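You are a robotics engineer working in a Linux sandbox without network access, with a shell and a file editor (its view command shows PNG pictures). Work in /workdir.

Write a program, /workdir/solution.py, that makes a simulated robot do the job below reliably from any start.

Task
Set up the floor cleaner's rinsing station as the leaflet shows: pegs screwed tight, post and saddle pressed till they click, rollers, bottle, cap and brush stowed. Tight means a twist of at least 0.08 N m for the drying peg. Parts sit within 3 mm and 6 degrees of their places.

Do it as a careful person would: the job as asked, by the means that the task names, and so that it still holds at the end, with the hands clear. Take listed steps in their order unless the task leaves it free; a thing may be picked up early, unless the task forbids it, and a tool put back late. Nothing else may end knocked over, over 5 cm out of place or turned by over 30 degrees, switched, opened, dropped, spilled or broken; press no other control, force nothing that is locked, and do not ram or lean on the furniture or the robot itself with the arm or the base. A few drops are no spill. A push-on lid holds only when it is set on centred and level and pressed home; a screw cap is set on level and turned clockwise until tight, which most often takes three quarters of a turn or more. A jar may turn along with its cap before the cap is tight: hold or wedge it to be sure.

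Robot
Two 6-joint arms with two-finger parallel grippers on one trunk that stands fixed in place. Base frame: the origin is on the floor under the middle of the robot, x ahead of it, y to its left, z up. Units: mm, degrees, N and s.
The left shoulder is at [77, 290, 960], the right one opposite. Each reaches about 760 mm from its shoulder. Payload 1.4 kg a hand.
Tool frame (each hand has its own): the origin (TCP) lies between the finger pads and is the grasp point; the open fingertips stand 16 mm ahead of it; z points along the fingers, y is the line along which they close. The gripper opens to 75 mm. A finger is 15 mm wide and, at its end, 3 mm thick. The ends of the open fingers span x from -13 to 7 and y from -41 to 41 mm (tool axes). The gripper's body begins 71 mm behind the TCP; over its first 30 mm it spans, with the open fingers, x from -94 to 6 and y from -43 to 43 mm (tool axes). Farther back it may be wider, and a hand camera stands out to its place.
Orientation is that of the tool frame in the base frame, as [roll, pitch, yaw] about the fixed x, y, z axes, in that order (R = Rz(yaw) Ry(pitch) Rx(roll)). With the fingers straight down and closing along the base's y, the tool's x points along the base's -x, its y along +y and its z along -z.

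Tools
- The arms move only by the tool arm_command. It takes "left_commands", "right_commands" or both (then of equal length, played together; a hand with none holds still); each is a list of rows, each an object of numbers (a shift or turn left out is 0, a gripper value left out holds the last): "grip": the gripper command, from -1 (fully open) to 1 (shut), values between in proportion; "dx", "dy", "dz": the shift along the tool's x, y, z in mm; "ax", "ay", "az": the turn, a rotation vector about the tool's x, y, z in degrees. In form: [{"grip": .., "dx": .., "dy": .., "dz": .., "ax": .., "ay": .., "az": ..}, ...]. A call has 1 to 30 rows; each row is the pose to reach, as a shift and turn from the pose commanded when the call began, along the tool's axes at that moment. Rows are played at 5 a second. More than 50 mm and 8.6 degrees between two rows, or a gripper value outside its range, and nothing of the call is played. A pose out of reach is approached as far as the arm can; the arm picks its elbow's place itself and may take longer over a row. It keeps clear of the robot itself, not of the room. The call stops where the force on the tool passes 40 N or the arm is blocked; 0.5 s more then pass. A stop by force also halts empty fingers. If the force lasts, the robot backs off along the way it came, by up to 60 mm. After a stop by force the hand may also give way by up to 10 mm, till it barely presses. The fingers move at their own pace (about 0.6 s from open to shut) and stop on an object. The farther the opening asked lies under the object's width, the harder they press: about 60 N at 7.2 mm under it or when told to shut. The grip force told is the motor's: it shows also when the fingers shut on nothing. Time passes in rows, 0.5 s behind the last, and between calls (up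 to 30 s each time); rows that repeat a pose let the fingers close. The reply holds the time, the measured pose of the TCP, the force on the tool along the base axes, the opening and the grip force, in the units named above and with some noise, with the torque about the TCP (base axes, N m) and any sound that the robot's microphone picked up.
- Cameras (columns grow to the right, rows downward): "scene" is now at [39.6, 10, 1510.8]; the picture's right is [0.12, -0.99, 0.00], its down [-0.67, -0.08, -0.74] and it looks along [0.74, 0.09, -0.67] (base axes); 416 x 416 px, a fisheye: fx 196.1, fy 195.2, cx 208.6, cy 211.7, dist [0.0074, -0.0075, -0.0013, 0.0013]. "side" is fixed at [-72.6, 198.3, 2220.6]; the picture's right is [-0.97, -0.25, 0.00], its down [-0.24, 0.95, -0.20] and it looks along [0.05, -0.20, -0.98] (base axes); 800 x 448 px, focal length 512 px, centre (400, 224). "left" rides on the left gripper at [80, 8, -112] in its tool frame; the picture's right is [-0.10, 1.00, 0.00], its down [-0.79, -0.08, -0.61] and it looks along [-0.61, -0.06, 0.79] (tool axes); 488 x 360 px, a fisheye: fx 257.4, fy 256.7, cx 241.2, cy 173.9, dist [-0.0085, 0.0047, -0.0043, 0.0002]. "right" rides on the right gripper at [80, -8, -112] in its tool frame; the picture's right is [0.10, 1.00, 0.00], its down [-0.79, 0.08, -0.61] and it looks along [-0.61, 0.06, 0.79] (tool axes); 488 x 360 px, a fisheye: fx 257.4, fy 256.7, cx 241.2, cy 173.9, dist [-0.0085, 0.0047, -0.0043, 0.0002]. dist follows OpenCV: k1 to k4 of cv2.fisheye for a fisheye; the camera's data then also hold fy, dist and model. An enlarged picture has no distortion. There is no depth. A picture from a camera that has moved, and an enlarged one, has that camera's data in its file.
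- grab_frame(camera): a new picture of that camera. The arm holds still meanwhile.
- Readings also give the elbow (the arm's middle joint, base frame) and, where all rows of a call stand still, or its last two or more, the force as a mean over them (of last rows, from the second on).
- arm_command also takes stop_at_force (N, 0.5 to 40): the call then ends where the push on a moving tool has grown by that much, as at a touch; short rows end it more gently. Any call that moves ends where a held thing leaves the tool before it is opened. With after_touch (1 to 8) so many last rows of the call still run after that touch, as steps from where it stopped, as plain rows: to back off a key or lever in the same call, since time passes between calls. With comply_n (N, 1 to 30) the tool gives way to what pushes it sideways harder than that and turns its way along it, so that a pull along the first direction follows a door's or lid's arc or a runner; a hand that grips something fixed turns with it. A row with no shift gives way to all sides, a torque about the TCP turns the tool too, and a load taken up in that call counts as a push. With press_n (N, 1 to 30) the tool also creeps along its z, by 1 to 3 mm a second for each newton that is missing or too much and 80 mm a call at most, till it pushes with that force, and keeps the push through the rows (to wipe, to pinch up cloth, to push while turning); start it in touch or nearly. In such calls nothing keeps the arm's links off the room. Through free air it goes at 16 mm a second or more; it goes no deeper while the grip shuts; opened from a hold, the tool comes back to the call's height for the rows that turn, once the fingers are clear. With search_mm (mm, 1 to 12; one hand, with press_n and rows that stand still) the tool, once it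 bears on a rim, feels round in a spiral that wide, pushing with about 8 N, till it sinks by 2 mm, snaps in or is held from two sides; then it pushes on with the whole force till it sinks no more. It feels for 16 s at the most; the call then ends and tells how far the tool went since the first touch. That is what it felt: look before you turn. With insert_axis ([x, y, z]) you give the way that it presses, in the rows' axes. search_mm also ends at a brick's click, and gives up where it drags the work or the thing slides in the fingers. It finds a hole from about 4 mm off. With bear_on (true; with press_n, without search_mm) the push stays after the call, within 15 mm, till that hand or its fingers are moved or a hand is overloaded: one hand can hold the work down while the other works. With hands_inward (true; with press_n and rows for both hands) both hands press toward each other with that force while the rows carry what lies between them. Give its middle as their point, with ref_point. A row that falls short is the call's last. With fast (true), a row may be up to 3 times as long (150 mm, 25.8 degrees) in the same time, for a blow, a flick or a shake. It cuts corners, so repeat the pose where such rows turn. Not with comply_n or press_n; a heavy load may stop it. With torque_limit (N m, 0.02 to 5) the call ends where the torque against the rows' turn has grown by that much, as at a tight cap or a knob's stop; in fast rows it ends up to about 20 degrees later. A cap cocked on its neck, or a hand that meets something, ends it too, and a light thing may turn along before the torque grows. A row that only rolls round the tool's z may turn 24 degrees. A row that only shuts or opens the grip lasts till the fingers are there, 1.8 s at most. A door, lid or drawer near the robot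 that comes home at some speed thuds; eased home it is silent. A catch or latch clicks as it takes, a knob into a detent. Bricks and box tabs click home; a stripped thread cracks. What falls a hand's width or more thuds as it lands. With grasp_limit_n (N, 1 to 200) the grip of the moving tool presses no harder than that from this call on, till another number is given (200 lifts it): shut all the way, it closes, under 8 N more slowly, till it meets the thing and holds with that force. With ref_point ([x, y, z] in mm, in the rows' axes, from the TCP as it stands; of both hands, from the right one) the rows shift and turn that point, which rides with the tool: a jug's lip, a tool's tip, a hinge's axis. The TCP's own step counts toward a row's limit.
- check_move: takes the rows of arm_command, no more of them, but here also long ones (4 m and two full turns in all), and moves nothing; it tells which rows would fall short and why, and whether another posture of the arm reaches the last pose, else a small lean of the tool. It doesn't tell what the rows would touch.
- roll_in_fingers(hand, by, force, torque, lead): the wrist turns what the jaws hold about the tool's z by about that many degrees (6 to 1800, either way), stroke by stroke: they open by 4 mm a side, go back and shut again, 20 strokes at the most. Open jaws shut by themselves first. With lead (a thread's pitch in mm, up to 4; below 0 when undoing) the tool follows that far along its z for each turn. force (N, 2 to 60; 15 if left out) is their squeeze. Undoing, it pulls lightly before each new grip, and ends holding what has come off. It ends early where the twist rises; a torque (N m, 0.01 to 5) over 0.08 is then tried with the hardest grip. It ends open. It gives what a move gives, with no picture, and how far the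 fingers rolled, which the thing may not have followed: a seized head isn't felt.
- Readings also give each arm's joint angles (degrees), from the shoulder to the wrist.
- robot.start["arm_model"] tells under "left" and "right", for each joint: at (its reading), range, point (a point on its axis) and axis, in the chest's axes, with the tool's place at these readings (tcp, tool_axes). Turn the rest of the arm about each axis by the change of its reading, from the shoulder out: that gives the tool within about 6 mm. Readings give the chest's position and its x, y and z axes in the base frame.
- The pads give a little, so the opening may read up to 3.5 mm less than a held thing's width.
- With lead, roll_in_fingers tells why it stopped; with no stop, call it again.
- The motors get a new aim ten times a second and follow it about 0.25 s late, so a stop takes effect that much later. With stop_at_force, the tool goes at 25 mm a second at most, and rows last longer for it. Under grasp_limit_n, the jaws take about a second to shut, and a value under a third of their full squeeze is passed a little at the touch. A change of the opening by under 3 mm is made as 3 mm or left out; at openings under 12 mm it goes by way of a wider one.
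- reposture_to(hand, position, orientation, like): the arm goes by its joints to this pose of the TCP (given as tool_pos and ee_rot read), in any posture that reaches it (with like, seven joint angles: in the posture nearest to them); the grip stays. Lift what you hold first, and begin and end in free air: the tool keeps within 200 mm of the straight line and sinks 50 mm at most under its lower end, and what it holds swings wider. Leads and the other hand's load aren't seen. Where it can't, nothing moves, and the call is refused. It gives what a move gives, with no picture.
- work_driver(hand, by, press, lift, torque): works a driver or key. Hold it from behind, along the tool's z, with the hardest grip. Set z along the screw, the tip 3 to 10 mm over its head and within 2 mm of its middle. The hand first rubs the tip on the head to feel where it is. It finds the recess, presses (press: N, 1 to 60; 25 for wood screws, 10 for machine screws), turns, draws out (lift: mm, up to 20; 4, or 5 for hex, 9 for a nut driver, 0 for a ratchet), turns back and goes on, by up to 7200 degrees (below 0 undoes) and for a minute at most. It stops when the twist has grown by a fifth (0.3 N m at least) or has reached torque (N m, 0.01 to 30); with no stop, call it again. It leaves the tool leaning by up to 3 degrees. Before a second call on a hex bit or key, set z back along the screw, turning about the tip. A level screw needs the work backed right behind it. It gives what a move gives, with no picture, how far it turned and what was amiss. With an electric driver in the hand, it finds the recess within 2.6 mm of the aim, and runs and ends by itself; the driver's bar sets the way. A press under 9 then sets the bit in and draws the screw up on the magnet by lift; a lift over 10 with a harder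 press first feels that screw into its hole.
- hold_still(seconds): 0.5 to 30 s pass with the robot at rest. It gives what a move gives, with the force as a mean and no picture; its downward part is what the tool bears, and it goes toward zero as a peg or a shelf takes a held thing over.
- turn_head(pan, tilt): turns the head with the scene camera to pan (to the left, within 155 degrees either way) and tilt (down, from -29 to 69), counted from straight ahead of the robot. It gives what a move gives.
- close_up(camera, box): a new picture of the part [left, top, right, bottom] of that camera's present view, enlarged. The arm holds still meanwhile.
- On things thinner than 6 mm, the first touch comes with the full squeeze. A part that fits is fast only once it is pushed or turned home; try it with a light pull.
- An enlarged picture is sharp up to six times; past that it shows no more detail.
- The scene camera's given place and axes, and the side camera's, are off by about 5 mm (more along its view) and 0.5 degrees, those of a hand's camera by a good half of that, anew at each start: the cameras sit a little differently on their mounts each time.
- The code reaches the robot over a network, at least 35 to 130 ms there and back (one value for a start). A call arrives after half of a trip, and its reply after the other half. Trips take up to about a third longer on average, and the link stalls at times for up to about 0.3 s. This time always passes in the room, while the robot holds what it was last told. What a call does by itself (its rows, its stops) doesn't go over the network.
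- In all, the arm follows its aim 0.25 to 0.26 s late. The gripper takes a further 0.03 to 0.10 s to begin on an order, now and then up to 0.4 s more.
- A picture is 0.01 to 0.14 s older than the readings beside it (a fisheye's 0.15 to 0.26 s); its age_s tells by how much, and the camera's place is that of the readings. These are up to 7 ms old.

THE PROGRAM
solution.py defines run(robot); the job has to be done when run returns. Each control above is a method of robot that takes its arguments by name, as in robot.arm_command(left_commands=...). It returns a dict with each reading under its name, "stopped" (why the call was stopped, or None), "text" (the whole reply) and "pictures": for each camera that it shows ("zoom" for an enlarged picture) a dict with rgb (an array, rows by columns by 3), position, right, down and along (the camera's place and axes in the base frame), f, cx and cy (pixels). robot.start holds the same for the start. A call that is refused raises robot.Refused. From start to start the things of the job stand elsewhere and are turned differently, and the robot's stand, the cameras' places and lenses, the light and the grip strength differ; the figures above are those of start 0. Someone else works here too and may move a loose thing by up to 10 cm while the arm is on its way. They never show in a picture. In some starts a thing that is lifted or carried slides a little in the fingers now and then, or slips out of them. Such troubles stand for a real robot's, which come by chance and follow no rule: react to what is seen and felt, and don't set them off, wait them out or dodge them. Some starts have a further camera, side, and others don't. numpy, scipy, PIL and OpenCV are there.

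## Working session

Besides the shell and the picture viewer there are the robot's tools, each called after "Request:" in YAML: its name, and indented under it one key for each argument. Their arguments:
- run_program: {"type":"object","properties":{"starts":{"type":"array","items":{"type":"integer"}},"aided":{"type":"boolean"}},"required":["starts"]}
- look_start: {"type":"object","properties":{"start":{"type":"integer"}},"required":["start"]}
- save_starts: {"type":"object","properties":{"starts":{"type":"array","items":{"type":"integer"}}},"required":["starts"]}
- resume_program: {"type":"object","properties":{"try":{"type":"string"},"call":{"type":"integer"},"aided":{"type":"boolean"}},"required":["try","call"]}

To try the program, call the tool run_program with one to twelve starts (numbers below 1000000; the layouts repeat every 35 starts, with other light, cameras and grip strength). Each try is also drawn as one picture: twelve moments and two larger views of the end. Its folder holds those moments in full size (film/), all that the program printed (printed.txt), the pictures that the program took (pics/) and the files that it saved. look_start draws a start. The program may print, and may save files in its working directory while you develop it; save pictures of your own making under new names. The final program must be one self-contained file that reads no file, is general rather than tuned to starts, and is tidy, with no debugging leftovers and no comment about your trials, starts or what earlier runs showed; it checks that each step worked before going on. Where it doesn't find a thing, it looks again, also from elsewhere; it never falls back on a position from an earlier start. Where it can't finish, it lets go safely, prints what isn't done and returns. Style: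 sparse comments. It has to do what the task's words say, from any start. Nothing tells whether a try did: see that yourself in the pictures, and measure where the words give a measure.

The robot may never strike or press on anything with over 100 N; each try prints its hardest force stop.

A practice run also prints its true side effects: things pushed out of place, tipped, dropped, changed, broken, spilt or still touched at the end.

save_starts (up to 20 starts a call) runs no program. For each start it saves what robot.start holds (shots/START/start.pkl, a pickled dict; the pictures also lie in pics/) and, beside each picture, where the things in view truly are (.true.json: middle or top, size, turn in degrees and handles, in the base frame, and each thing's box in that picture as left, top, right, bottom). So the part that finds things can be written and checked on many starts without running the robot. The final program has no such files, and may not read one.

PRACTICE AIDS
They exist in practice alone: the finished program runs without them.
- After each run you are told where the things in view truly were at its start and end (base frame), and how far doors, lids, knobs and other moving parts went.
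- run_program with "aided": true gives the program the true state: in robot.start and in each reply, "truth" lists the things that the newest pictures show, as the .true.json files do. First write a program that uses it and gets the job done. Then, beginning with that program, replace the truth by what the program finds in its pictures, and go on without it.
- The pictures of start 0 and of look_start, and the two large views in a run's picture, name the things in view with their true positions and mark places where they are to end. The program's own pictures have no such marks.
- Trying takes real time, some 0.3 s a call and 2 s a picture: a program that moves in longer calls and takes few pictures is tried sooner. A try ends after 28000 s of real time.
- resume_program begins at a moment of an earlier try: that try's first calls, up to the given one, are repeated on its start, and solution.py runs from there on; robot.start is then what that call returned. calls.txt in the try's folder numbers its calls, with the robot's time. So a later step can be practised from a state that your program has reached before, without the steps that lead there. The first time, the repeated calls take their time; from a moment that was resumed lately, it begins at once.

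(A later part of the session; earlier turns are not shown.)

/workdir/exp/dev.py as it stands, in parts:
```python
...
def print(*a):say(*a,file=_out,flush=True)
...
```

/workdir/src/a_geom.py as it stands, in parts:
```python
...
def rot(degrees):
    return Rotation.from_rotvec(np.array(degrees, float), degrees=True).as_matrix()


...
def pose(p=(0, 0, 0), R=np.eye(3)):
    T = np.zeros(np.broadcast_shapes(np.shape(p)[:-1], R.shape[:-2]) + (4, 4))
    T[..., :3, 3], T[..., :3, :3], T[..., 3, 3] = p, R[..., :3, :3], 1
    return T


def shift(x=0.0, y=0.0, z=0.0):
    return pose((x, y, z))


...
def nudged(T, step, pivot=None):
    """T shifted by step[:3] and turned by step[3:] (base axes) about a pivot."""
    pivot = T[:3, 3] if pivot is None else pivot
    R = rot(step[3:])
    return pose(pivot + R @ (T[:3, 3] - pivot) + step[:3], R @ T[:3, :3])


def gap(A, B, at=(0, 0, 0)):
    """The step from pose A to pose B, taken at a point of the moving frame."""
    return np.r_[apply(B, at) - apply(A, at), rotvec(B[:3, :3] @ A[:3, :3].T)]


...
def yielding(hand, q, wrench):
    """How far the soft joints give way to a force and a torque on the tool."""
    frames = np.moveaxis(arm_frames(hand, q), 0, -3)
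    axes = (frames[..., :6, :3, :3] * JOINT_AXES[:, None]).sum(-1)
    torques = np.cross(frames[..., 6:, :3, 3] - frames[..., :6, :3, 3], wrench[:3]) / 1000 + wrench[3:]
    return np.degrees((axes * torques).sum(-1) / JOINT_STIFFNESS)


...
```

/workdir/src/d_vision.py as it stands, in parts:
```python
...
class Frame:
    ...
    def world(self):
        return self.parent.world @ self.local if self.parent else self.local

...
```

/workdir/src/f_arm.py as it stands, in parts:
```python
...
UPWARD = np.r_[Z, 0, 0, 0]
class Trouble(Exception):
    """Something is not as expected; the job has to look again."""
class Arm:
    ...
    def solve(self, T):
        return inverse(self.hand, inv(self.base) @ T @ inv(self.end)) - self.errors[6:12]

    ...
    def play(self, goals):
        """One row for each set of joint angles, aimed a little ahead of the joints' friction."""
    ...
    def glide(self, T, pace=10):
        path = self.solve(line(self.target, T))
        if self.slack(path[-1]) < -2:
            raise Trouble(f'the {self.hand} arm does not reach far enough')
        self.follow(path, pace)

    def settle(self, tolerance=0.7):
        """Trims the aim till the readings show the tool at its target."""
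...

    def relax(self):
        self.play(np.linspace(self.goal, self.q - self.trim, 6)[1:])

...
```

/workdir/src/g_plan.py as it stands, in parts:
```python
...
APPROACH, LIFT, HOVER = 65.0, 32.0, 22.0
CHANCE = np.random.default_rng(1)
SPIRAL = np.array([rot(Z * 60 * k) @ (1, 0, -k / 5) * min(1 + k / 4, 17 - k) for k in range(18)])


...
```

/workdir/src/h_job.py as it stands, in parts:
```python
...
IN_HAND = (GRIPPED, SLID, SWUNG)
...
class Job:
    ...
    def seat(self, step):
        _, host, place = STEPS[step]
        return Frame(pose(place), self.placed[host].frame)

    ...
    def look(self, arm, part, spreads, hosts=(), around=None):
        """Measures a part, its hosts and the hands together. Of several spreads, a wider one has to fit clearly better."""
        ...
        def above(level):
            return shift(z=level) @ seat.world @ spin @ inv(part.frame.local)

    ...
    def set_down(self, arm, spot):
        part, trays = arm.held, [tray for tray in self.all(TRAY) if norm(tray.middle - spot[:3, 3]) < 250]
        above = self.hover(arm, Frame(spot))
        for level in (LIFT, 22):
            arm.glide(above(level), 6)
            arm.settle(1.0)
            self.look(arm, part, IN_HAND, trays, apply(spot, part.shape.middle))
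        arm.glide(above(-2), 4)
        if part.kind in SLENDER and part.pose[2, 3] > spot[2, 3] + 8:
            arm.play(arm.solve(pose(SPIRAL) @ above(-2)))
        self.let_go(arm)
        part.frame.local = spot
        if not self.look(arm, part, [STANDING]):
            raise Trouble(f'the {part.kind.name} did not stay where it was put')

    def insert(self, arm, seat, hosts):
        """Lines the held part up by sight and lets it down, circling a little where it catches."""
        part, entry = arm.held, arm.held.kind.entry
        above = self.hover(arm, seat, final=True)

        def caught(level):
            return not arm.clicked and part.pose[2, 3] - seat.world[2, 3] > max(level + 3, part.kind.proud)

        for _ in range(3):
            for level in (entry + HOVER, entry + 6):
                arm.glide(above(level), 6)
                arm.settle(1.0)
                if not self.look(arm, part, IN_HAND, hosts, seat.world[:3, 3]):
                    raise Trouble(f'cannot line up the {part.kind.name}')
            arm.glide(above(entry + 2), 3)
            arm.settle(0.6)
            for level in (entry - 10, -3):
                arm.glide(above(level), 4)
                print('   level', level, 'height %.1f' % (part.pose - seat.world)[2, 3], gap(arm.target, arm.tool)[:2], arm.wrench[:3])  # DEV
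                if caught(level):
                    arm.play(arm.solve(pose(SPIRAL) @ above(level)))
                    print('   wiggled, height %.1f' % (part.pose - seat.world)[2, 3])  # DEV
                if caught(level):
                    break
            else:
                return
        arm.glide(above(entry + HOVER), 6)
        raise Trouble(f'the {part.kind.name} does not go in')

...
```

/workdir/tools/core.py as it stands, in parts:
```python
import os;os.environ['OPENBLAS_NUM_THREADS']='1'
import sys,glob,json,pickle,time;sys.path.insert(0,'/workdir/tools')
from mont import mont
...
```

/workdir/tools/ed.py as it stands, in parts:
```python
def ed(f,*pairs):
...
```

```bash
cd /workdir && cat > /tmp/e.py <<'E'
import sys;sys.path.insert(0,'/workdir/tools')
from ed import ed
ed('src/g_plan.py',"SPIRAL = np.array([rot(Z * 60 * k) @ (1, 0, -k / 5) * min(1 + k / 4, 17 - k) for k in range(18)])\n","")
ed('src/f_arm.py',"    def relax(self):",'''    def coax(self):
        """Bears down lightly while circling and twisting a little, so that a caught part finds its way."""
        k, T = np.arange(18), shift(z=(self.tool - self.target)[2, 3] - 3) @ self.target
        swell = np.clip(np.minimum(0.4 + k / 12, (17 - k) / 4), 0, 1)
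        steps = np.c_[rot(np.outer(75 * k, Z)) @ (2 * X), np.outer(1.2 * np.sin(0.8 * k), Z)] * swell[:, None]
        weight = np.outer(np.minimum((k + 1) / 5, 1), yielding(self.hand, self.q, -3.5 * UPWARD))
        self.play(self.solve(np.array([nudged(T, step) for step in steps])) + weight)
        self.relax()

    def relax(self):''')
ed('src/h_job.py',"            arm.play(arm.solve(pose(SPIRAL) @ above(-2)))\n","            arm.coax()\n",
("        for _ in range(3):\n            for level in (entry + HOVER","        arm.glide(above(entry + HOVER), 6)\n        raise"),
'''        def sink(level):
            arm.glide(shift(z=(above(level) - arm.target)[2, 3]) @ arm.target, 4)
            print('   level', level, 'height %.1f' % (part.pose - seat.world)[2, 3], gap(arm.target, arm.tool)[:2], arm.wrench[:3])  # DEV
            for _ in range(2):
                if caught(level):
                    arm.coax()
                    print('   wiggled, height %.1f' % (part.pose - seat.world)[2, 3])  # DEV
            return not caught(level)

        for _ in range(3):
            for level in (entry + HOVER, entry + 6):
                arm.glide(above(level), 6)
                arm.settle(1.0)
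                if not self.look(arm, part, IN_HAND, hosts, seat.world[:3, 3]):
                    raise Trouble(f'cannot line up the {part.kind.name}')
            arm.glide(above(entry + 2), 3)
            arm.settle(0.6)
            if sink(entry - 10) and sink(-3):
                return
''',"circling a little where it catches","coaxing it where it catches")
E
./py /tmp/e.py; cat src/a_geom.py src/b_shape.py; tools/build.sh exp/dev.py exp/t2.py
```

```text
"""Sets up the floor cleaner's rinsing station. Lengths are in mm, angles in degrees."""
import collections
import contextlib
import functools
import itertools
import math

import cv2
import numpy as np
from scipy.spatial import ConvexHull
from scipy.spatial.transform import Rotation

X, Y, Z = np.eye(3)


# ---------------------------------------------------------------- geometry

def unit(v):
    v = np.asarray(v, float)
    return v / np.maximum(np.linalg.norm(v, axis=-1, keepdims=True), 1e-12)


def norm(v):
    return float(np.linalg.norm(v))


def rot(degrees):
    return Rotation.from_rotvec(np.array(degrees, float), degrees=True).as_matrix()


def rotvec(R):
    return Rotation.from_matrix(R[:3, :3]).as_rotvec(degrees=True)


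def pose(p=(0, 0, 0), R=np.eye(3)):
    T = np.zeros(np.broadcast_shapes(np.shape(p)[:-1], R.shape[:-2]) + (4, 4))
    T[..., :3, 3], T[..., :3, :3], T[..., 3, 3] = p, R[..., :3, :3], 1
    return T


def shift(x=0.0, y=0.0, z=0.0):
    return pose((x, y, z))


def turn(degrees):
    return pose(R=rot(degrees))


def inv(T):
    return np.linalg.inv(T)


def apply(T, points):
    placed = np.atleast_2d(points) @ np.swapaxes(T[..., :3, :3], -1, -2) + T[..., None, :3, 3]
    return placed[..., 0, :] if np.ndim(points) == 1 else placed


def heading(v):
    return math.degrees(math.atan2(v[1], v[0]))


def angle_between(a, b):
    return math.degrees(math.acos(np.clip(unit(a) @ unit(b), -1, 1)))


def nudged(T, step, pivot=None):
    """T shifted by step[:3] and turned by step[3:] (base axes) about a pivot."""
    pivot = T[:3, 3] if pivot is None else pivot
    R = rot(step[3:])
    return pose(pivot + R @ (T[:3, 3] - pivot) + step[:3], R @ T[:3, :3])


def gap(A, B, at=(0, 0, 0)):
    """The step from pose A to pose B, taken at a point of the moving frame."""
    return np.r_[apply(B, at) - apply(A, at), rotvec(B[:3, :3] @ A[:3, :3].T)]


def line(A, B, mm=10.0, degrees=4.0):
    step = gap(A, B)
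    n = int(max(norm(step[:3]) / mm, norm(step[3:]) / degrees)) + 1
    return np.array([nudged(A, step * k / n) for k in range(1, n + 1)])


# ---------------------------------------------------------------- arm kinematics

SIDE = {'left': 1, 'right': -1}
ARM_BASE = {hand: np.array([60.0, 300.0 * side, 960.0]) for hand, side in SIDE.items()}
SHOULDER, UPPER_ARM, WRIST_LINK = 20.0, 264.0, 74.0
FOREARM, FOREARM_BEND = math.hypot(245, 60), math.degrees(math.atan2(60, 245))
WRIST_IN_TOOL = np.array([-44.0, 0.0, -166.3])
DOWN = np.diag([-1.0, 1.0, -1.0])
JOINT_PLACES = ((0, 0, 0), (SHOULDER, 0, 0), (0, 0, UPPER_ARM), (245, 0, 60), (0, 0, -WRIST_LINK), (0, 0, 0))
JOINT_AXES = np.array([Z, Y, Y, Y, X, Z])
JOINT_ZERO = np.array([0.0, 0, 90, 90, 0, 0])
JOINT_MIN = np.array([-140.0, -88, 2, -88, -88, -118])
JOINT_MAX = np.array([140.0, 118, 175, 88, 88, 118])
JOINT_STIFFNESS = np.array([70.0, 66, 66, 21, 12, 12])  # N m per radian
JOINT_LAG = np.array([0.15, 0.3, 0.21, 0.18, 0.27, 0.22])


def arm_frames(hand, q):
    """Frames behind each of the six joints, then the tool's."""
    frames = [pose(ARM_BASE[hand])]
    for k, (place, axis) in enumerate(zip(JOINT_PLACES, JOINT_AXES)):
        frames.append(frames[-1] @ pose(place, rot((q[..., k, None] - JOINT_ZERO[k]) * axis)))
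    return np.array(frames[1:] + [frames[-1] @ pose(R=DOWN) @ pose(-WRIST_IN_TOOL)])


def forward(hand, q):
    return arm_frames(hand, q)[-1]


def yielding(hand, q, wrench):
    """How far the soft joints give way to a force and a torque on the tool."""
    frames = np.moveaxis(arm_frames(hand, q), 0, -3)
    axes = (frames[..., :6, :3, :3] * JOINT_AXES[:, None]).sum(-1)
    torques = np.cross(frames[..., 6:, :3, 3] - frames[..., :6, :3, 3], wrench[:3]) / 1000 + wrench[3:]
    return np.degrees((axes * torques).sum(-1) / JOINT_STIFFNESS)


def inverse(hand, T):
    """Elbow-up joint angles of tool poses. Out of reach, the elbow comes out straight."""
    x, y, z = (apply(T, WRIST_IN_TOOL) - ARM_BASE[hand]).T
    yaw = np.arctan2(y, x)
    rows = np.swapaxes((T[..., :3, :3] @ DOWN).T, 0, 1)
    ahead, aside = np.cos(yaw) * rows[0] + np.sin(yaw) * rows[1], np.cos(yaw) * rows[1] - np.sin(yaw) * rows[0]
    pitch = np.arctan2(ahead[2], rows[2][2])
    r, h = np.hypot(x, y) - SHOULDER + WRIST_LINK * np.sin(pitch), z + WRIST_LINK * np.cos(pitch)
    bend = np.arccos(np.clip((r * r + h * h - UPPER_ARM ** 2 - FOREARM ** 2) / (2 * UPPER_ARM * FOREARM), -1, 1))
    lift = np.arctan2(r, h) - np.arctan2(FOREARM * np.sin(bend), UPPER_ARM + FOREARM * np.cos(bend))
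    elbow = bend + math.radians(FOREARM_BEND)
    return np.degrees([yaw, lift, elbow, pitch + math.pi - lift - elbow,
                       -np.arcsin(np.clip(aside[2], -1, 1)), np.arctan2(aside[0], aside[1])]).T


def tool_pose(p, azimuth, lean=0.0):
    """Fingers down with the camera behind them as seen along the azimuth, then leant to point that way."""
    return pose(p, rot(Z * azimuth) @ rot(Y * -lean) @ DOWN)


# ---------------------------------------------------------------- shapes

class Solid:
    """A skin over rounded rectangles (x0, x1, y0, y1, corner radius, z). The last one may be a cavity's floor."""

    def __init__(self, sections, tint=None, steps=3):
        self.sections, self.tint, self.steps = np.array(sections, float), tint, steps

    def rings(self):
        angles = np.radians([90 * k + 90 * i / self.steps for k in range(4) for i in range(self.steps + 1)])
        rings = []
        for x0, x1, y0, y1, r, z in self.sections:
            corners = [(x1 - r, y1 - r), (x0 + r, y1 - r), (x0 + r, y0 + r), (x1 - r, y0 + r)]
            xy = np.repeat(corners, self.steps + 1, axis=0) + r * np.c_[np.cos(angles), np.sin(angles)]
            rings.append(np.c_[xy, np.full(len(xy), z)])
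        first, last = (np.tile(ring.mean(0), (len(ring), 1)) for ring in (rings[0], rings[-1]))
        return np.array([first] + rings + [last])

    def distance(self, points):
        def sideways(x0, x1, y0, y1, r, _):
            d = np.abs(points[:, :2] - ((x0 + x1) / 2, (y0 + y1) / 2)) - ((x1 - x0) / 2 - r, (y1 - y0) / 2 - r)
            return np.hypot(*np.maximum(d, 0).T) + np.minimum(d.max(1), 0) - r

        s, z = self.sections, points[:, 2]
        a, b = sideways(*s[np.argmax(s[:, 1] - s[:, 0])]), np.maximum(s[:, 5].min() - z, z - s[:, 5].max())
        outside = np.hypot(np.maximum(a, 0), np.maximum(b, 0)) + np.minimum(np.maximum(a, b), 0)
        return np.maximum(outside, np.minimum(-sideways(*s[-1]), z - s[-1, 5]))


def lathe(profile, tint=None, x=0, y=0):
    return Solid([(x - r, x + r, y - r, y + r, r, z) for r, z in profile], tint, 8)


def block(width, depth, radius, profile, tint=None, x=0, y=0):
    """A rounded rectangle swept along a profile of (inset, z)."""
    a, b = width / 2, depth / 2
    return Solid([(x - a + i, x + a - i, y - b + i, y + b - i, max(radius - i, 0.01), z) for i, z in profile], tint)


def box(x0, x1, y0, y1, z0, z1):
    return Solid([(x0, x1, y0, y1, 0.01, z) for z in (z0, z1)], steps=1)


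class Shape:
    """A mesh of flat quadrangles, with the edges that a camera can see."""

    def __init__(self, *solids):
        self.solids = solids
        quads, normals, tints, edges, flanks, creases = [], [], [], [], [], []
        for solid in solids:
            V = solid.rings()
            W = np.roll(V, -1, axis=1)
            Q = np.stack([V[:-1], W[:-1], W[1:], V[1:]], axis=2)
            N = np.cross(Q[:, :, 2] - Q[:, :, 0], Q[:, :, 3] - Q[:, :, 1])
            real = np.linalg.norm(N, axis=2).max(0) > 1e-6
            Q, N = Q[:, real], unit(N[:, real])
            quads.append(Q.reshape(-1, 4, 3))
            normals.append(N.reshape(-1, 3))
            tints += [solid.tint] * len(quads[-1])
            for ends, a, b, sharp in ((Q[1:, :, :2], N[:-1], N[1:], True),
                                      (Q[:, :, ::3], N, np.roll(N, 1, axis=1), False)):
                edges.append(ends.reshape(-1, 2, 3))
                flanks.append(np.stack([a, b], axis=2).reshape(-1, 2, 3))
                creases.append(((a * b).sum(2) < 0.88).ravel() & sharp)
        self.quads, self.normals, self.tints = np.vstack(quads), np.vstack(normals), np.array(tints)
        self.edges, self.flanks, self.creases = np.vstack(edges), np.vstack(flanks), np.hstack(creases)
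        diagonals = self.quads[:, 2:] - self.quads[:, :2]
        self.areas = np.linalg.norm(np.cross(diagonals[:, 0], diagonals[:, 1]), axis=1) / 2
        self.centres, self.area = self.quads.mean(1), self.areas.sum()
        self.radii = np.linalg.norm(self.quads - self.centres[:, None], axis=2).max(1)
        self.low, self.high = self.quads.min((0, 1)), self.quads.max((0, 1))
        self.middle, self.size = (self.low + self.high) / 2, norm(self.high - self.low)
        self.corners = np.array(list(itertools.product(*zip(self.low, self.high))))

    def distance(self, points):
        return np.min([solid.distance(points) for solid in self.solids], axis=0)

    @functools.cache
    def specks(self, count):
        """Points spread over the faces by area, with the numbers of their faces."""
        a, b, c, d = self.quads.transpose(1, 0, 2)
        n = np.arange(count) + 0.5
        k = np.searchsorted(np.cumsum(self.areas), n * self.area / count)
        u, v = (n * 0.754877666 % 1)[:, None], (n * 0.569840291 % 1)[:, None]
        near, far = (np.linalg.norm(side[k], axis=1, keepdims=True) for side in (b - a, c - d))
        v *= (near + far) / (near + np.sqrt(near ** 2 + v * (far ** 2 - near ** 2)))
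        return (1 - v) * (a[k] + u * (b - a)[k]) + v * (d[k] + u * (c - d)[k]), k

    def outposts(self):
        """A few points far from each other that stand for the whole shape."""
        points = np.vstack([self.quads[:, 0], self.specks(500)[0]])
        chosen, apart = [], np.linalg.norm(points - self.middle, axis=1) * 4
        for _ in range(48):
            chosen.append(points[np.argmax(apart)])
            apart = np.minimum(apart, np.linalg.norm(points - chosen[-1], axis=1))
        return np.array(chosen)

    def bulk(self):
        """The mean area of its silhouette, roughly."""
        return ConvexHull(self.quads.reshape(-1, 3)).area / 4

    def hides(self, eye, points):
        """Which points the shape hides from the eye, all given in the shape's frame."""
        hidden = np.zeros(len(points), bool)
        length = np.linalg.norm(points - eye, axis=1)
        rays = (points - eye) / length[:, None]
        slabs = (np.array([self.low, self.high]) - eye)[:, None] / np.where(rays == 0, 1e-9, rays)
        enter, leave = slabs.min(0).max(1), slabs.max(0).min(1)
        near = np.flatnonzero((enter <= leave) & (enter < length) & (leave > 0))
        if not len(near):
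            return hidden
        height = ((self.centres - eye) * self.normals).sum(1)
        front = np.flatnonzero(height < -1e-6)
        towards = self.centres[front] - eye
        cone = (towards ** 2).sum(1) - self.radii[front] ** 2
        i, j = np.nonzero(rays[near] @ towards.T > np.where(cone > 0, np.sqrt(np.abs(cone)), -np.inf))
        i, j = near[i], front[j]
        depth = height[j] / np.minimum((rays[i] * self.normals[j]).sum(1), -1e-9)
        before = depth < length[i] - 0.7
        i, j = i[before], j[before]
        spokes = self.quads[j] - (eye + rays[i] * depth[before, None])[:, None]
        inside = (np.cross(spokes, np.roll(spokes, -1, axis=1)) * self.normals[j, None]).sum(2) > -1e-9
        hidden[i[inside.all(1)]] = True
        return hidden

    def outline(self, eye, spacing):
        """Evenly spread places on the contours and creases, as edge numbers and fractions."""
        sight = eye - self.edges[:, 0]
        facing = (self.flanks * sight[:, None]).sum(2) > 0
        drawn = np.flatnonzero((facing[:, 0] != facing[:, 1]) | (facing[:, 0] & self.creases))
        along = self.edges[drawn, 1] - self.edges[drawn, 0]
        length = np.linalg.norm(np.cross(along, unit(sight[drawn])), axis=1)
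        total = np.cumsum(length)
        marks = np.arange(spacing / 2, total[-1], spacing)
        k = np.searchsorted(total, marks)
        return drawn[k], 1 - (total[k] - marks) / length[k]

    def on_edges(self, index, fraction):
        along = self.edges[index, 1] - self.edges[index, 0]
        return self.edges[index, 0] + along * fraction[:, None], unit(along)
```

```bash
cd /workdir && cat src/d_vision.py; cat src/e_detect.py | head -150
```

```text
# ---------------------------------------------------------------- fitting shapes to pictures

REACH, FINE = 16, 4  # how far edges are sought from an outline, and the cells per pixel of that search


class Frame:
    """A pose that may ride on another."""

    def __init__(self, local, parent=None):
        self.local, self.parent = local, parent
        self.prior = self.pivot = self.covariance = None

    @property
    def world(self):
        return self.parent.world @ self.local if self.parent else self.local

    def chain(self):
        return [self] + (self.parent.chain() if self.parent else [])

    def attach(self, parent):
        self.local, self.parent = inv(parent.world) @ self.world if parent else self.world, parent

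    def loosen(self, spread, pivot=(0, 0, 0)):
        """Readies the frame for a fit. The spread counts along the parent's axes, about a point of its own."""
        self.prior, self.pivot = self.local, pivot
        self.covariance = spread if np.ndim(spread) == 2 else np.diag(np.square(spread))
        return self

    def motion(self, points):
        """How world points that ride on this frame move with its six values."""
        axes = self.parent.world[:3, :3] if self.parent else np.eye(3)
        arm = points - apply(self.world, self.pivot)
        swing = np.cross(axes.T, arm[:, None]).transpose(0, 2, 1) * (math.pi / 180)
        return np.concatenate([np.broadcast_to(axes, swing.shape), swing], axis=2)


def camera_pose(picture):
    axes = np.array([picture['right'], picture['down'], picture['along']], float).T
    return pose(picture['position'], Rotation.from_matrix(axes).as_matrix())


def sample(image, uv):
    uv = np.asarray(uv, np.float32)
    return cv2.remap(image, uv[..., 0], uv[..., 1], cv2.INTER_LINEAR, borderMode=cv2.BORDER_REPLICATE)


def joined(tiles, f, span):
    """Close-ups of one view, redrawn as one picture."""
    extent = np.rint(np.multiply(span, f)).astype(int)
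    rays = (np.indices(extent).T + 0.5 - extent / 2) / f
    total, weights = 0.0, 1e-9
    for tile in tiles:
        uv = rays * tile['f'] + (tile['cx'], tile['cy'])
        inset = np.minimum(uv, tile['rgb'].shape[1::-1] - uv).min(2, keepdims=True)
        weight = np.maximum(inset, 0) + 1e-3 * np.exp(np.minimum(inset, 0) / 8)
        total, weights = total + weight * sample(np.ascontiguousarray(tile['rgb']), uv - 0.5), weights + weight
    return {'rgb': np.rint(total / weights).astype(np.uint8), 'f': f, 'cx': extent[0] / 2, 'cy': extent[1] / 2}


class View:
    """An undistorted picture and the frame of its camera."""
    DIRECTIONS = 8

    def __init__(self, picture, frame):
        self.rgb, self.f, self.frame = np.ascontiguousarray(picture['rgb']), float(picture['f']), frame
        self.centre = np.array([picture['cx'], picture['cy']], float) - 0.5
        self.extent = np.array(self.rgb.shape[1::-1])
        self.tone = cv2.GaussianBlur(np.sqrt(self.rgb.astype(np.float32) + 12) * 16, (0, 0), 0.9)
        gx, gy = (cv2.Sobel(self.tone, cv2.CV_32F, *order, scale=1 / 8) for order in ((1, 0), (0, 1)))
        mean = np.full((1, 3), 1 / 3, np.float32)
        xx, yy, xy = (cv2.GaussianBlur(cv2.transform(v, mean), (3, 3), 0) for v in (gx * gx, gy * gy, gx * gy))
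        self.slope = np.dstack([xx - yy, 2 * xy])
        self.grain = max(0.25, float(np.percentile(np.sqrt(xx + yy)[::4, ::4], 35)))
        self.maps = {}

    def project(self, points):
        return self.pixels(apply(inv(self.frame.world), points))

    def pixels(self, p):
        return p[..., :2] / np.maximum(p[..., 2:], 1e-3) * self.f + self.centre.astype(p.dtype)

    def spot(self, uv, height):
        """Where the rays of pixels come down to a height."""
        C = self.frame.world
        rays = (uv - self.centre) / self.f @ C[:3, :2].T + C[:3, 2]
        return C[:3, 3] + rays * (height - C[2, 3]) / np.minimum(rays[..., 2:], -1e-3)

    def contains(self, uv, border=4):
        return ((uv > border) & (uv < self.extent - 1 - border)).all(-1)

    def edge_map(self, cell):
        """Nearness to an edge, for each direction of edge, on a grid of so many pixels."""
        if cell not in self.maps:
            power, twice = cv2.cartToPolar(self.slope[..., 0], self.slope[..., 1])
            size = np.sqrt(power)
            crest = size / (cv2.dilate(size, np.ones((3, 3))) + 1e-6)
            strength = crest ** 2 * np.maximum(size - self.grain, 0) / (size + 2 * self.grain)
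            layers = []
            for k in range(self.DIRECTIONS):
                off = np.abs(twice * (self.DIRECTIONS / (2 * math.pi)) - k)
                layer = strength * np.clip(1.5 - np.minimum(off, self.DIRECTIONS - off) * 1.2, 0, 1)
                layer = cv2.dilate(layer, np.ones((cell + 1, cell + 1)))[::cell, ::cell]
                layers.append(cv2.GaussianBlur(layer, (0, 0), 0.8))
            layers = np.array(layers)
            self.maps[cell] = np.pad(layers - 0.8 * layers.mean(0), ((0, 0), (1, 1), (1, 1)))
        return self.maps[cell]

    def edge_score(self, uv, across, cell):
        """Mean nearness to edges of like direction, for many placings of an outline."""
        layers = self.edge_map(cell)
        k = np.rint(np.arctan2(across[..., 1], across[..., 0]) * self.DIRECTIONS / math.pi).astype(int)
        u = np.clip(uv[..., 0] / cell + 1.5, 0, layers.shape[2] - 1).astype(int)
        v = np.clip(uv[..., 1] / cell + 1.5, 0, layers.shape[1] - 1).astype(int)
        return layers[k % self.DIRECTIONS, v, u].mean(-1)

    def edges_near(self, uv, across, reach):
        """Offsets and strengths of the edges that cross short lines through the given pixels."""
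        t = np.arange(-reach - 2, reach + 3)
        line = uv[:, None] + t[:, None] * across[:, None]
        side = across[:, None, ::-1] * (1, -1)
        profile = sum(sample(self.tone, line + s * side) for s in (-2, 0, 2)) / 3
        g = np.sqrt(((profile[:, 2:] - profile[:, :-2]) ** 2).mean(2)) / 2
        a, b, c = g[:, :-2], g[:, 1:-1], g[:, 2:]
        slope = unit(sample(self.slope, line[:, 2:-2]))
        twice = np.c_[across[:, 0] ** 2 - across[:, 1] ** 2, 2 * across[:, 0] * across[:, 1]]
        peak = (b > a) & (b >= c) & ((slope * twice[:, None]).sum(2) > 0.6)
        offset = t[2:-2] + np.clip((a - c) / np.minimum(2 * (a - 2 * b + c), -1e-6), -0.5, 0.5)
        return offset, peak * np.maximum(b - 1.2 * self.grain, 0) / (b + 3 * self.grain)


class Camera:
    def __init__(self, robot, name, picture, parent=None):
        self.robot, self.name = robot, name
        self.f, self.centre = picture['f'], np.array([picture['cx'], picture['cy']])
        self.extent = np.array(picture['rgb'].shape[1::-1])
        self.frame = Frame(camera_pose(picture))
        self.frame.attach(parent)

    def enlarge(self, middle, half):
        """A close-up of a square of the picture plane one unit ahead of the fisheye."""
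        rays = middle + half * np.array(list(itertools.product((-1, 0, 1), repeat=2)))
        pixels = unit(rays) * np.arctan(np.linalg.norm(rays, axis=1, keepdims=True)) * self.f + self.centre
        u, v = pixels.reshape(3, 3, 2).transpose(2, 0, 1)
        low = np.clip([u[0].max(), v[:, 0].max()], 0, self.extent - 24)
        high = np.clip([u[2].min(), v[:, 2].min()], low + 24, self.extent)
        return self.robot.close_up(camera=self.name, box=[round(float(c)) for c in (*low, *high)])['pictures']['zoom']

    def mosaic(self, columns=4, rows=2, pitch=0.48):
        """One wide, sharp view joined from a grid of close-ups."""
        cells = list(itertools.product(range(columns), range(rows)))
        tiles = [self.enlarge((np.add(cell, 0.5) - (columns / 2, rows / 2)) * pitch, 0.55 * pitch) for cell in cells]
        return View(joined(tiles, self.extent.min() / pitch, (columns * pitch, rows * pitch)), self.frame)

    def view(self, points, margin=15):
        p = apply(inv(self.frame.world), points)
        depth = np.maximum(p[:, 2:], 40)
        rays = np.clip(p[:, :2] / depth, (-1.1, -0.8), (1.1, 0.7))
        low, high = rays.min(0), rays.max(0)
        return View(self.enlarge((low + high) / 2, max((high - low).max() / 2 + margin / depth.mean(), 0.14)), self.frame)


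class Body:
    def __init__(self, shape, frame):
        self.shape, self.frame = shape, frame

    @property
    def pose(self):
        return self.frame.world

    @property
    def middle(self):
        return apply(self.pose, self.shape.middle)

    @property
    def corners(self):
        return apply(self.pose, self.shape.corners)


class Thing(Body):
    def __init__(self, kind, T=None):
        super().__init__(kind.shape, Frame(T))
        self.kind, self.fast = kind, False


def unhidden(eye, points, bodies):
    seen = np.ones(len(points), bool)
    for body in bodies:
        back = inv(body.pose)
        seen[seen] = ~body.shape.hides(apply(back, eye), apply(back, points[seen]))
    return seen


class Trace:
    """The visible edges of one body in one view."""

    def __init__(self, view, body, blockers):
        self.view, self.body, self.blockers = view, body, [body] + [b for b in blockers if b is not body]
        self.support = 0.0
        self.draw()

    def draw(self):
        T, eye, shape = self.body.pose, self.view.frame.world[:3, 3], self.body.shape
        spacing = 2.5 * norm(self.body.middle - eye) / self.view.f
        index, fraction = shape.outline(apply(inv(T), eye), spacing)
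        points, tangents = shape.on_edges(index, fraction)
        k = np.flatnonzero(self.view.contains(self.view.project(apply(T, points))))
        stride = 1 + len(k) // 1600
        k = k[::stride]
        k = k[unhidden(eye, apply(T, points[k]), self.blockers)]
        self.points, self.tangents, self.length = points[k], tangents[k], len(k) * stride * spacing

    def pixels(self):
        return self.view.project(apply(self.body.pose, self.points))

    def directions(self):
        ahead = self.view.project(apply(self.body.pose, self.points + 0.1 * self.tangents))
        return unit(ahead - self.pixels())[:, ::-1] * (1, -1)

    def jacobian(self, frames):
        C, points = self.view.frame.world, apply(self.body.pose, self.points)
        p = apply(inv(C), points)
        lens = (C[:3, :2].T - (p[:, :2] / p[:, 2:])[:, :, None] * C[:3, 2]) * (self.view.f / p[:, 2, None, None])
        J = np.zeros((len(points), 2, 6 * len(frames)))
        carriers, holders = self.body.frame.chain(), self.view.frame.chain()
        for k, frame in enumerate(frames):
            sign = (frame in carriers) - (frame in holders)
            if sign:
                J[:, :, 6 * k:6 * k + 6] = sign * lens @ frame.motion(points)
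        self.scale = self.view.f / p[:, 2]
        return J

    def seek(self, frames):
        """For each point: how it moves across its edge, the edges found along that line, and its weight."""
        across, J = self.directions(), self.jacobian(frames)
        tolerance = np.hypot(0.6, 0.2 * self.scale)[:, None]
        offsets, strengths = self.view.edges_near(self.pixels(), across, REACH)
        cells = np.clip(np.rint(offsets / tolerance * FINE).astype(int) + REACH * FINE, 0, 2 * REACH * FINE)
        edges = np.zeros((len(cells), 2 * REACH * FINE + 1), np.float32)
        np.add.at(edges, (np.nonzero(strengths)[0], cells[strengths > 0]), strengths[strengths > 0])
        edges[:, [0, -1]] = 0
        return (J * across[:, :, None]).sum(1) / tolerance, edges, np.full(len(cells), min(0.25, 50 / len(cells)))


class Fit:
    """Moves frames until the outlines of bodies lie on the edges in the views."""

    def __init__(self, frames):
        self.frames, self.traces = list(frames), []
        self.stiffness = np.zeros((6 * len(self.frames),) * 2)
        for k, frame in enumerate(self.frames):
            self.stiffness[6 * k:6 * k + 6, 6 * k:6 * k + 6] = inv(frame.covariance)
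        self.information, self.cost, self.random = self.stiffness, 0.0, np.random.default_rng(0)

    def strain(self):
        return np.concatenate([gap(f.prior, f.local, f.pivot) for f in self.frames])

    def step(self, values):
        for frame, v in zip(self.frames, values.reshape(-1, 6)):
            frame.local = nudged(frame.local, v, apply(frame.local, frame.pivot))

    def spread(self, frame):
        k = 6 * self.frames.index(frame)
        return inv(self.information)[k:k + 6, k:k + 6]

    def support(self, body):
        """The share of a body's outline that lies on edges, over all the views that should show it."""
        traces = [(trace.support, len(trace.points) ** 0.5) for trace in self.traces if trace.body is body]
        return sum(s * n for s, n in traces) / max(sum(n for _, n in traces), 1)

    def root(self, doubt):
        """Turns unit noise into likely steps, with what was seen so far trusted that many times less."""
        return inv(np.linalg.cholesky(self.stiffness + (self.information - self.stiffness) / doubt)).T

    def search(self, traces):
        """A coarse, annealed random search over all that is still uncertain."""
        root, outlines = self.root(10), []
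        for trace in traces:
            few = slice(None, None, max(1, len(trace.points) * len(traces) // 240))
            outlines.append((trace.view, trace.pixels()[few].astype(np.float32), trace.directions()[few],
                             (trace.jacobian(self.frames)[few].reshape(-1, len(root)) @ root).astype(np.float32)))
        moves = np.vstack([outline[3] for outline in outlines])
        sizes, modes = np.linalg.svd(moves * math.sqrt(2 / len(moves)), full_matrices=False)[1:]
        if sizes[0] < 2:
            return
        sizes, modes = sizes[sizes > 1], modes[sizes > 1]
        tries = self.random.normal(size=(int(np.clip(120 * sizes[0], 500, 4000)), len(sizes))) * 1.2
        for cell in [c for c in (16, 8, 8, 4, 4) if c < sizes[0] * 0.8] + [2, 2]:
            tries[-1] = 0
            steps = (tries @ modes).astype(np.float32)
            score = sum(view.edge_score(uv + (steps @ J.T).reshape(len(steps), -1, 2), across, cell) * len(J)
                        for view, uv, across, J in outlines) / len(moves)
            best = tries[np.argsort(0.003 * (tries ** 2).sum(1) - score)[:40]]
            jitter = self.random.normal(size=(600, len(sizes))) * np.minimum(0.5, 0.5 * cell / sizes)
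            tries = np.vstack([best, np.tile(best, (15, 1)) + jitter])
        self.step(root @ modes.T @ best[0])

    def settle(self, doubts=()):
        """Slides the outlines on to the edges, from where they are and from scattered starts, and keeps the best."""
        rates, edges, weights = (np.concatenate(v) for v in zip(*(trace.seek(self.frames) for trace in self.traces)))
        n, strain, rates = rates.shape[1], self.strain(), rates.astype(np.float32)
        products = (rates[:, :, None].astype(float) * rates[:, None]).reshape(len(rates), -1)
        steps = np.vstack([np.zeros(n), -strain] + [self.random.normal(size=(8, n)) @ self.root(d).T for d in doubts])
        places = np.linspace(-REACH, REACH, edges.shape[1], dtype=np.float32)
        for blur, rounds in ((2.2, 3), (1.5, 2), (1.0, 4)):
            bell = np.exp(-0.5 * (places[np.abs(places) < 3.5 * blur] / blur) ** 2)[None]
            mass, moment = (cv2.filter2D(v, -1, bell, borderType=cv2.BORDER_CONSTANT) for v in (edges, edges * places))
            for k in range(rounds + (blur == 1)):
                offsets = np.clip(steps.astype(np.float32) @ rates.T, -REACH, REACH)
                cells = np.rint((offsets + REACH) * FINE).astype(int) + len(places) * np.arange(len(rates))
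                near = mass.take(cells)
                if k < rounds:
                    share = weights / (near + 0.15)
                    H = self.stiffness + ((share * near) @ products).reshape(-1, n, n)
                    g = (share * (moment.take(cells) - near * offsets)) @ rates - (steps + strain) @ self.stiffness
                    steps = steps + 1.3 * np.linalg.solve(H, g[..., None])[..., 0]
        costs = 0.5 * ((steps + strain) @ self.stiffness * (steps + strain)).sum(1) - np.log1p(near / 0.15) @ weights
        best = np.argmin(costs)
        self.step(steps[best])
        self.information, self.cost = H[best], costs[best]
        ends = np.cumsum([len(trace.points) for trace in self.traces])
        for trace, found in zip(self.traces, np.split(near[best], ends)):
            trace.support = float((found / (found + 0.15)).mean())

    def add(self, body, sights, roam=True):
        """Takes in a body as seen in several views, each given with the bodies that may hide it."""
        traces = [trace for view, blockers in sights if len((trace := Trace(view, body, blockers)).points) > 25]
        if traces and roam:
            self.search(traces)
        for trace in traces:
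            trace.draw()
        self.traces += [trace for trace in traces if len(trace.points) > 25]
        if self.traces:
            self.settle((30, 200, 1500))
        return self.support(body)


# ---------------------------------------------------------------- finding things

# Means and spreads of warmth, greenness and brightness, as logarithms.
TINTS = {'wood': ((0.62, 0.05, 4.95), (0.08, 0.025, 0.3)), 'tray': ((-0.22, 0.0, 5.15), (0.06, 0.02, 0.3)),
         'grey': ((-0.03, -0.02, 4.55), (0.07, 0.02, 0.2)), 'dark': ((0.02, -0.02, 3.9), (0.1, 0.025, 0.3)),
         'pale': ((0.02, 0.005, 5.25), (0.08, 0.022, 0.3)), 'teal': ((-0.88, 0.41, 4.6), (0.2, 0.09, 0.3)),
         'blue': ((-0.88, 0.18, 5.0), (0.2, 0.05, 0.3)), 'orange': ((1.15, 0.04, 5.05), (0.2, 0.06, 0.3)),
         'yellow': ((1.0, 0.35, 4.8), (0.3, 0.1, 0.3))}
PATTERNS = {'pile': {'pale': 1, 'teal': 0.5}, 'label': {'blue': 1, 'pale': 0.55, 'teal': 0.55},
            'print': {'pale': 1, 'grey': 0.7, 'dark': 0.5, 'teal': 0.5}}
SHADES = [*TINTS, *PATTERNS, None]
WORKSPACE, TABLETOP = np.array([(0, -1000), (1300, 1000)]), np.array([800, 1200])
BEARINGS = unit([(math.cos(2.4 * k), math.sin(2.4 * k), math.tan(math.asin((k + 0.5) / 120 - 1))) for k in range(240)])
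STANDING = (3, 3, 0.4, 0.3, 0.3, 2)
LEANING = (6, 6, 6, 7, 7, 5)
HANDHELD = (3, 3, 3, 0.4, 0.4, 0.4)


def within(bounds, points):
    return ((points[..., :2] > bounds[0]) & (points[..., :2] < bounds[1])).all(-1)


def likeness(rgb, counted):
    """How well each pixel goes with each shade, under the light that best explains the counted pixels."""
    r, g, b = np.log(rgb.astype(np.float32) + 10).transpose(2, 0, 1)
    colours = np.dstack([r - b, g - (r + b) / 2, (r + g + b) / 3])

    def density(values):
        return np.array([(1 + (((values - mean) / spread) ** 2).sum(-1) / 6) ** -4.5 / spread.prod()
                         for mean, spread in np.float32(list(TINTS.values()))])

    lights = np.float32(np.mgrid[-0.3:0.31:0.04, -0.06:0.061:0.02, -0.6:0.61:0.15].reshape(3, -1).T)
    some = colours[counted][::1 + counted.sum() // 400]
    merit = np.log(density(some - lights[:, None]).sum(0) + 2).sum(1) - 10 * ((lights / (0.1, 0.03, 0.3)) ** 2).sum(1)
    shares = density(colours - lights[np.argmax(merit)])
    shares = dict(zip(TINTS, shares / (shares.sum(0) + 0.3)))
    mixed = [sum(shares[tint] * weight for tint, weight in pattern.items()) for pattern in PATTERNS.values()]
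    return np.array([*shares.values(), *mixed, np.full_like(r, 0.5)])


def find_tabletop(view):
    """The near right and the far left corner of the tabletop."""
    grid = np.dstack([*np.meshgrid(*(np.arange(*ends, 5.0) for ends in WORKSPACE.T), [TABLE])])
    wood = likeness(sample(view.rgb, view.project(grid)), within([(300, -500), (900, 500)], grid))[0]
    middle = grid.reshape(-1, 3)[np.argmax(cv2.blur(wood, TABLETOP // 5, borderType=cv2.BORDER_CONSTANT)), :2]
    return np.array([middle - TABLETOP / 2, middle + TABLETOP / 2])


@functools.cache
def aspect(shape, bearing):
    """A shape as seen from one side: its area, points on its faces with their shades, and points along its edges."""
    eye = shape.middle + 850 * BEARINGS[bearing]
    points, faces = shape.specks(700)
    weights = np.maximum((unit(eye - points) * shape.normals[faces]).sum(1), 0) * ~shape.hides(eye, points)
    k = np.searchsorted(np.cumsum(weights), (np.arange(96) + 0.5) / 96 * weights.sum())
    marks, tangents = shape.on_edges(*shape.outline(eye, shape.size / 70))
    j = np.flatnonzero(~shape.hides(eye, marks))
    j = j[np.arange(128) * len(j) // 128]
    return (weights.mean() * shape.area / shape.bulk, np.float32(points[k]), [SHADES.index(tint) for tint in shape.tints[faces[k]]],
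            np.float32(marks[j]), np.float32(marks[j] + tangents[j]))


class Evidence:
    """A view's colours, set against what the known things and the table would show."""

    def __init__(self, view, tabletop, limbs):
        self.view, self.tabletop, self.limbs = view, tabletop, [Body(limb.shape, Frame(limb.pose)) for limb in limbs]
        self.cell = max(2, round(2 * view.f / norm(view.spot(view.centre, TABLE) - self.eye)))
        rgb = cv2.resize(view.rgb, None, fx=1 / self.cell, fy=1 / self.cell, interpolation=cv2.INTER_AREA)
        self.pixels = (np.indices(rgb.shape[1::-1]).T + 0.5) * self.cell - 0.5
        self.table = within(tabletop, view.spot(self.pixels, TABLE))
        self.likeness = likeness(rgb, self.table)

    @property
    def eye(self):
        return self.view.frame.world[:3, 3]

    def cells(self, uv):
        u, v = np.moveaxis((uv + 0.5) / self.cell, -1, 0)
        return np.clip(v, 0, self.table.shape[0] - 1).astype(int), np.clip(u, 0, self.table.shape[1] - 1).astype(int)

    def given(self, things):
        self.bodies, self.depth = self.limbs + things, np.full(self.table.shape, np.inf)
        self.known = np.where(self.table, self.likeness[0], self.likeness.max(0))
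        for body in self.bodies:
            self.cover(body)
        return self

    def cover(self, body):
        points, faces = body.shape.specks(int(body.shape.area / 2))
        points = apply(body.pose, points)
        uv, depth = self.view.project(points), np.linalg.norm(points - self.eye, axis=1)
        v, u = self.cells(uv)
        k = np.flatnonzero(self.view.contains(uv, 0) & (depth < self.depth[v, u]))
        k = k[np.argsort(-depth[k])]
        shades = np.array([SHADES.index(tint) for tint in body.shape.tints])[faces[k]]
        self.depth[v[k], u[k]], self.known[v[k], u[k]] = depth[k], self.likeness[shades, v[k], u[k]]

    def score(self, shape, poses, blur):
        """For each pose: the share in view, the colour that it explains, and the nearness of its outline to edges."""
        bearings = np.argmax((apply(inv(poses), self.eye) - shape.middle) @ BEARINGS.T, axis=1)
        used, index = np.unique(bearings, return_inverse=True)
        area, points, shades, marks, ahead = (np.array(v)[index] for v in zip(*(aspect(shape, b) for b in used)))
        P = np.float32(inv(self.view.frame.world) @ poses)
        points = apply(P, points)
        uv = self.view.pixels(points)
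        v, u = self.cells(uv)
        seen = self.view.contains(uv, 0) & (np.linalg.norm(points, axis=2) < self.depth[v, u] + 4)
        gain = (seen * (self.likeness[shades, v, u] - np.maximum(self.known[v, u], 0.3))).mean(1) * area
        if not blur:
            return seen.mean(1), gain, 0
        uv = self.view.pixels(apply(P, marks))
        across = (self.view.pixels(apply(P, ahead)) - uv)[..., ::-1] * np.float32([1, -1])
        return seen.mean(1), gain, self.view.edge_score(uv, across, blur * self.cell // 2)

    def likely_pixels(self, shape, count, random):
        gain = self.likeness[[SHADES.index(tint) for tint in set(shape.tints) if tint]].max(0) - self.known
        width = max(1.0, np.median(shape.high - shape.low) / 8)
        weights = (cv2.GaussianBlur(np.maximum(gain, 0), (0, 0), width) * self.table).ravel().astype(float) ** 3 + 1e-12
        return self.pixels.reshape(-1, 2)[random.choice(len(weights), count, p=weights / weights.sum())]


class Relief:
    """The height of the table and of what is known to stand on it."""
    CELL = 3

    def __init__(self, things, shrink=1):
        self.heights = np.full((WORKSPACE[1] - WORKSPACE[0]) // self.CELL, TABLE, np.float32)
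        for thing in things:
            points = apply(thing.pose, thing.shape.specks(int(thing.shape.area / 2))[0])
            np.maximum.at(self.heights, self.cells(points), points[:, 2])
        self.heights = cv2.erode(cv2.dilate(self.heights, np.ones((3, 3))), np.ones((shrink, shrink)))

    def cells(self, points):
        cells = np.clip((points[..., :2] - WORKSPACE[0]) / self.CELL, 0, np.subtract(self.heights.shape, 1))
        return tuple(np.moveaxis(cells.astype(int), -1, 0))

    def clearance(self, shape, poses):
        points = apply(poses, shape.outposts)
        return (points[..., 2] - self.heights[self.cells(points)]).min(-1)


def guesses(kind, sights, things, askew):
    """Poses that fit the pictures roughly and differ from each other, best first."""
    random, shape, first = np.random.default_rng(0), kind.shape, sights[0]
    relief = Relief([thing for thing in things if thing.kind not in (SOCKET, LEAFLET) and kind.grips], 1 if askew else 5)

    def landed(middles, R):
```

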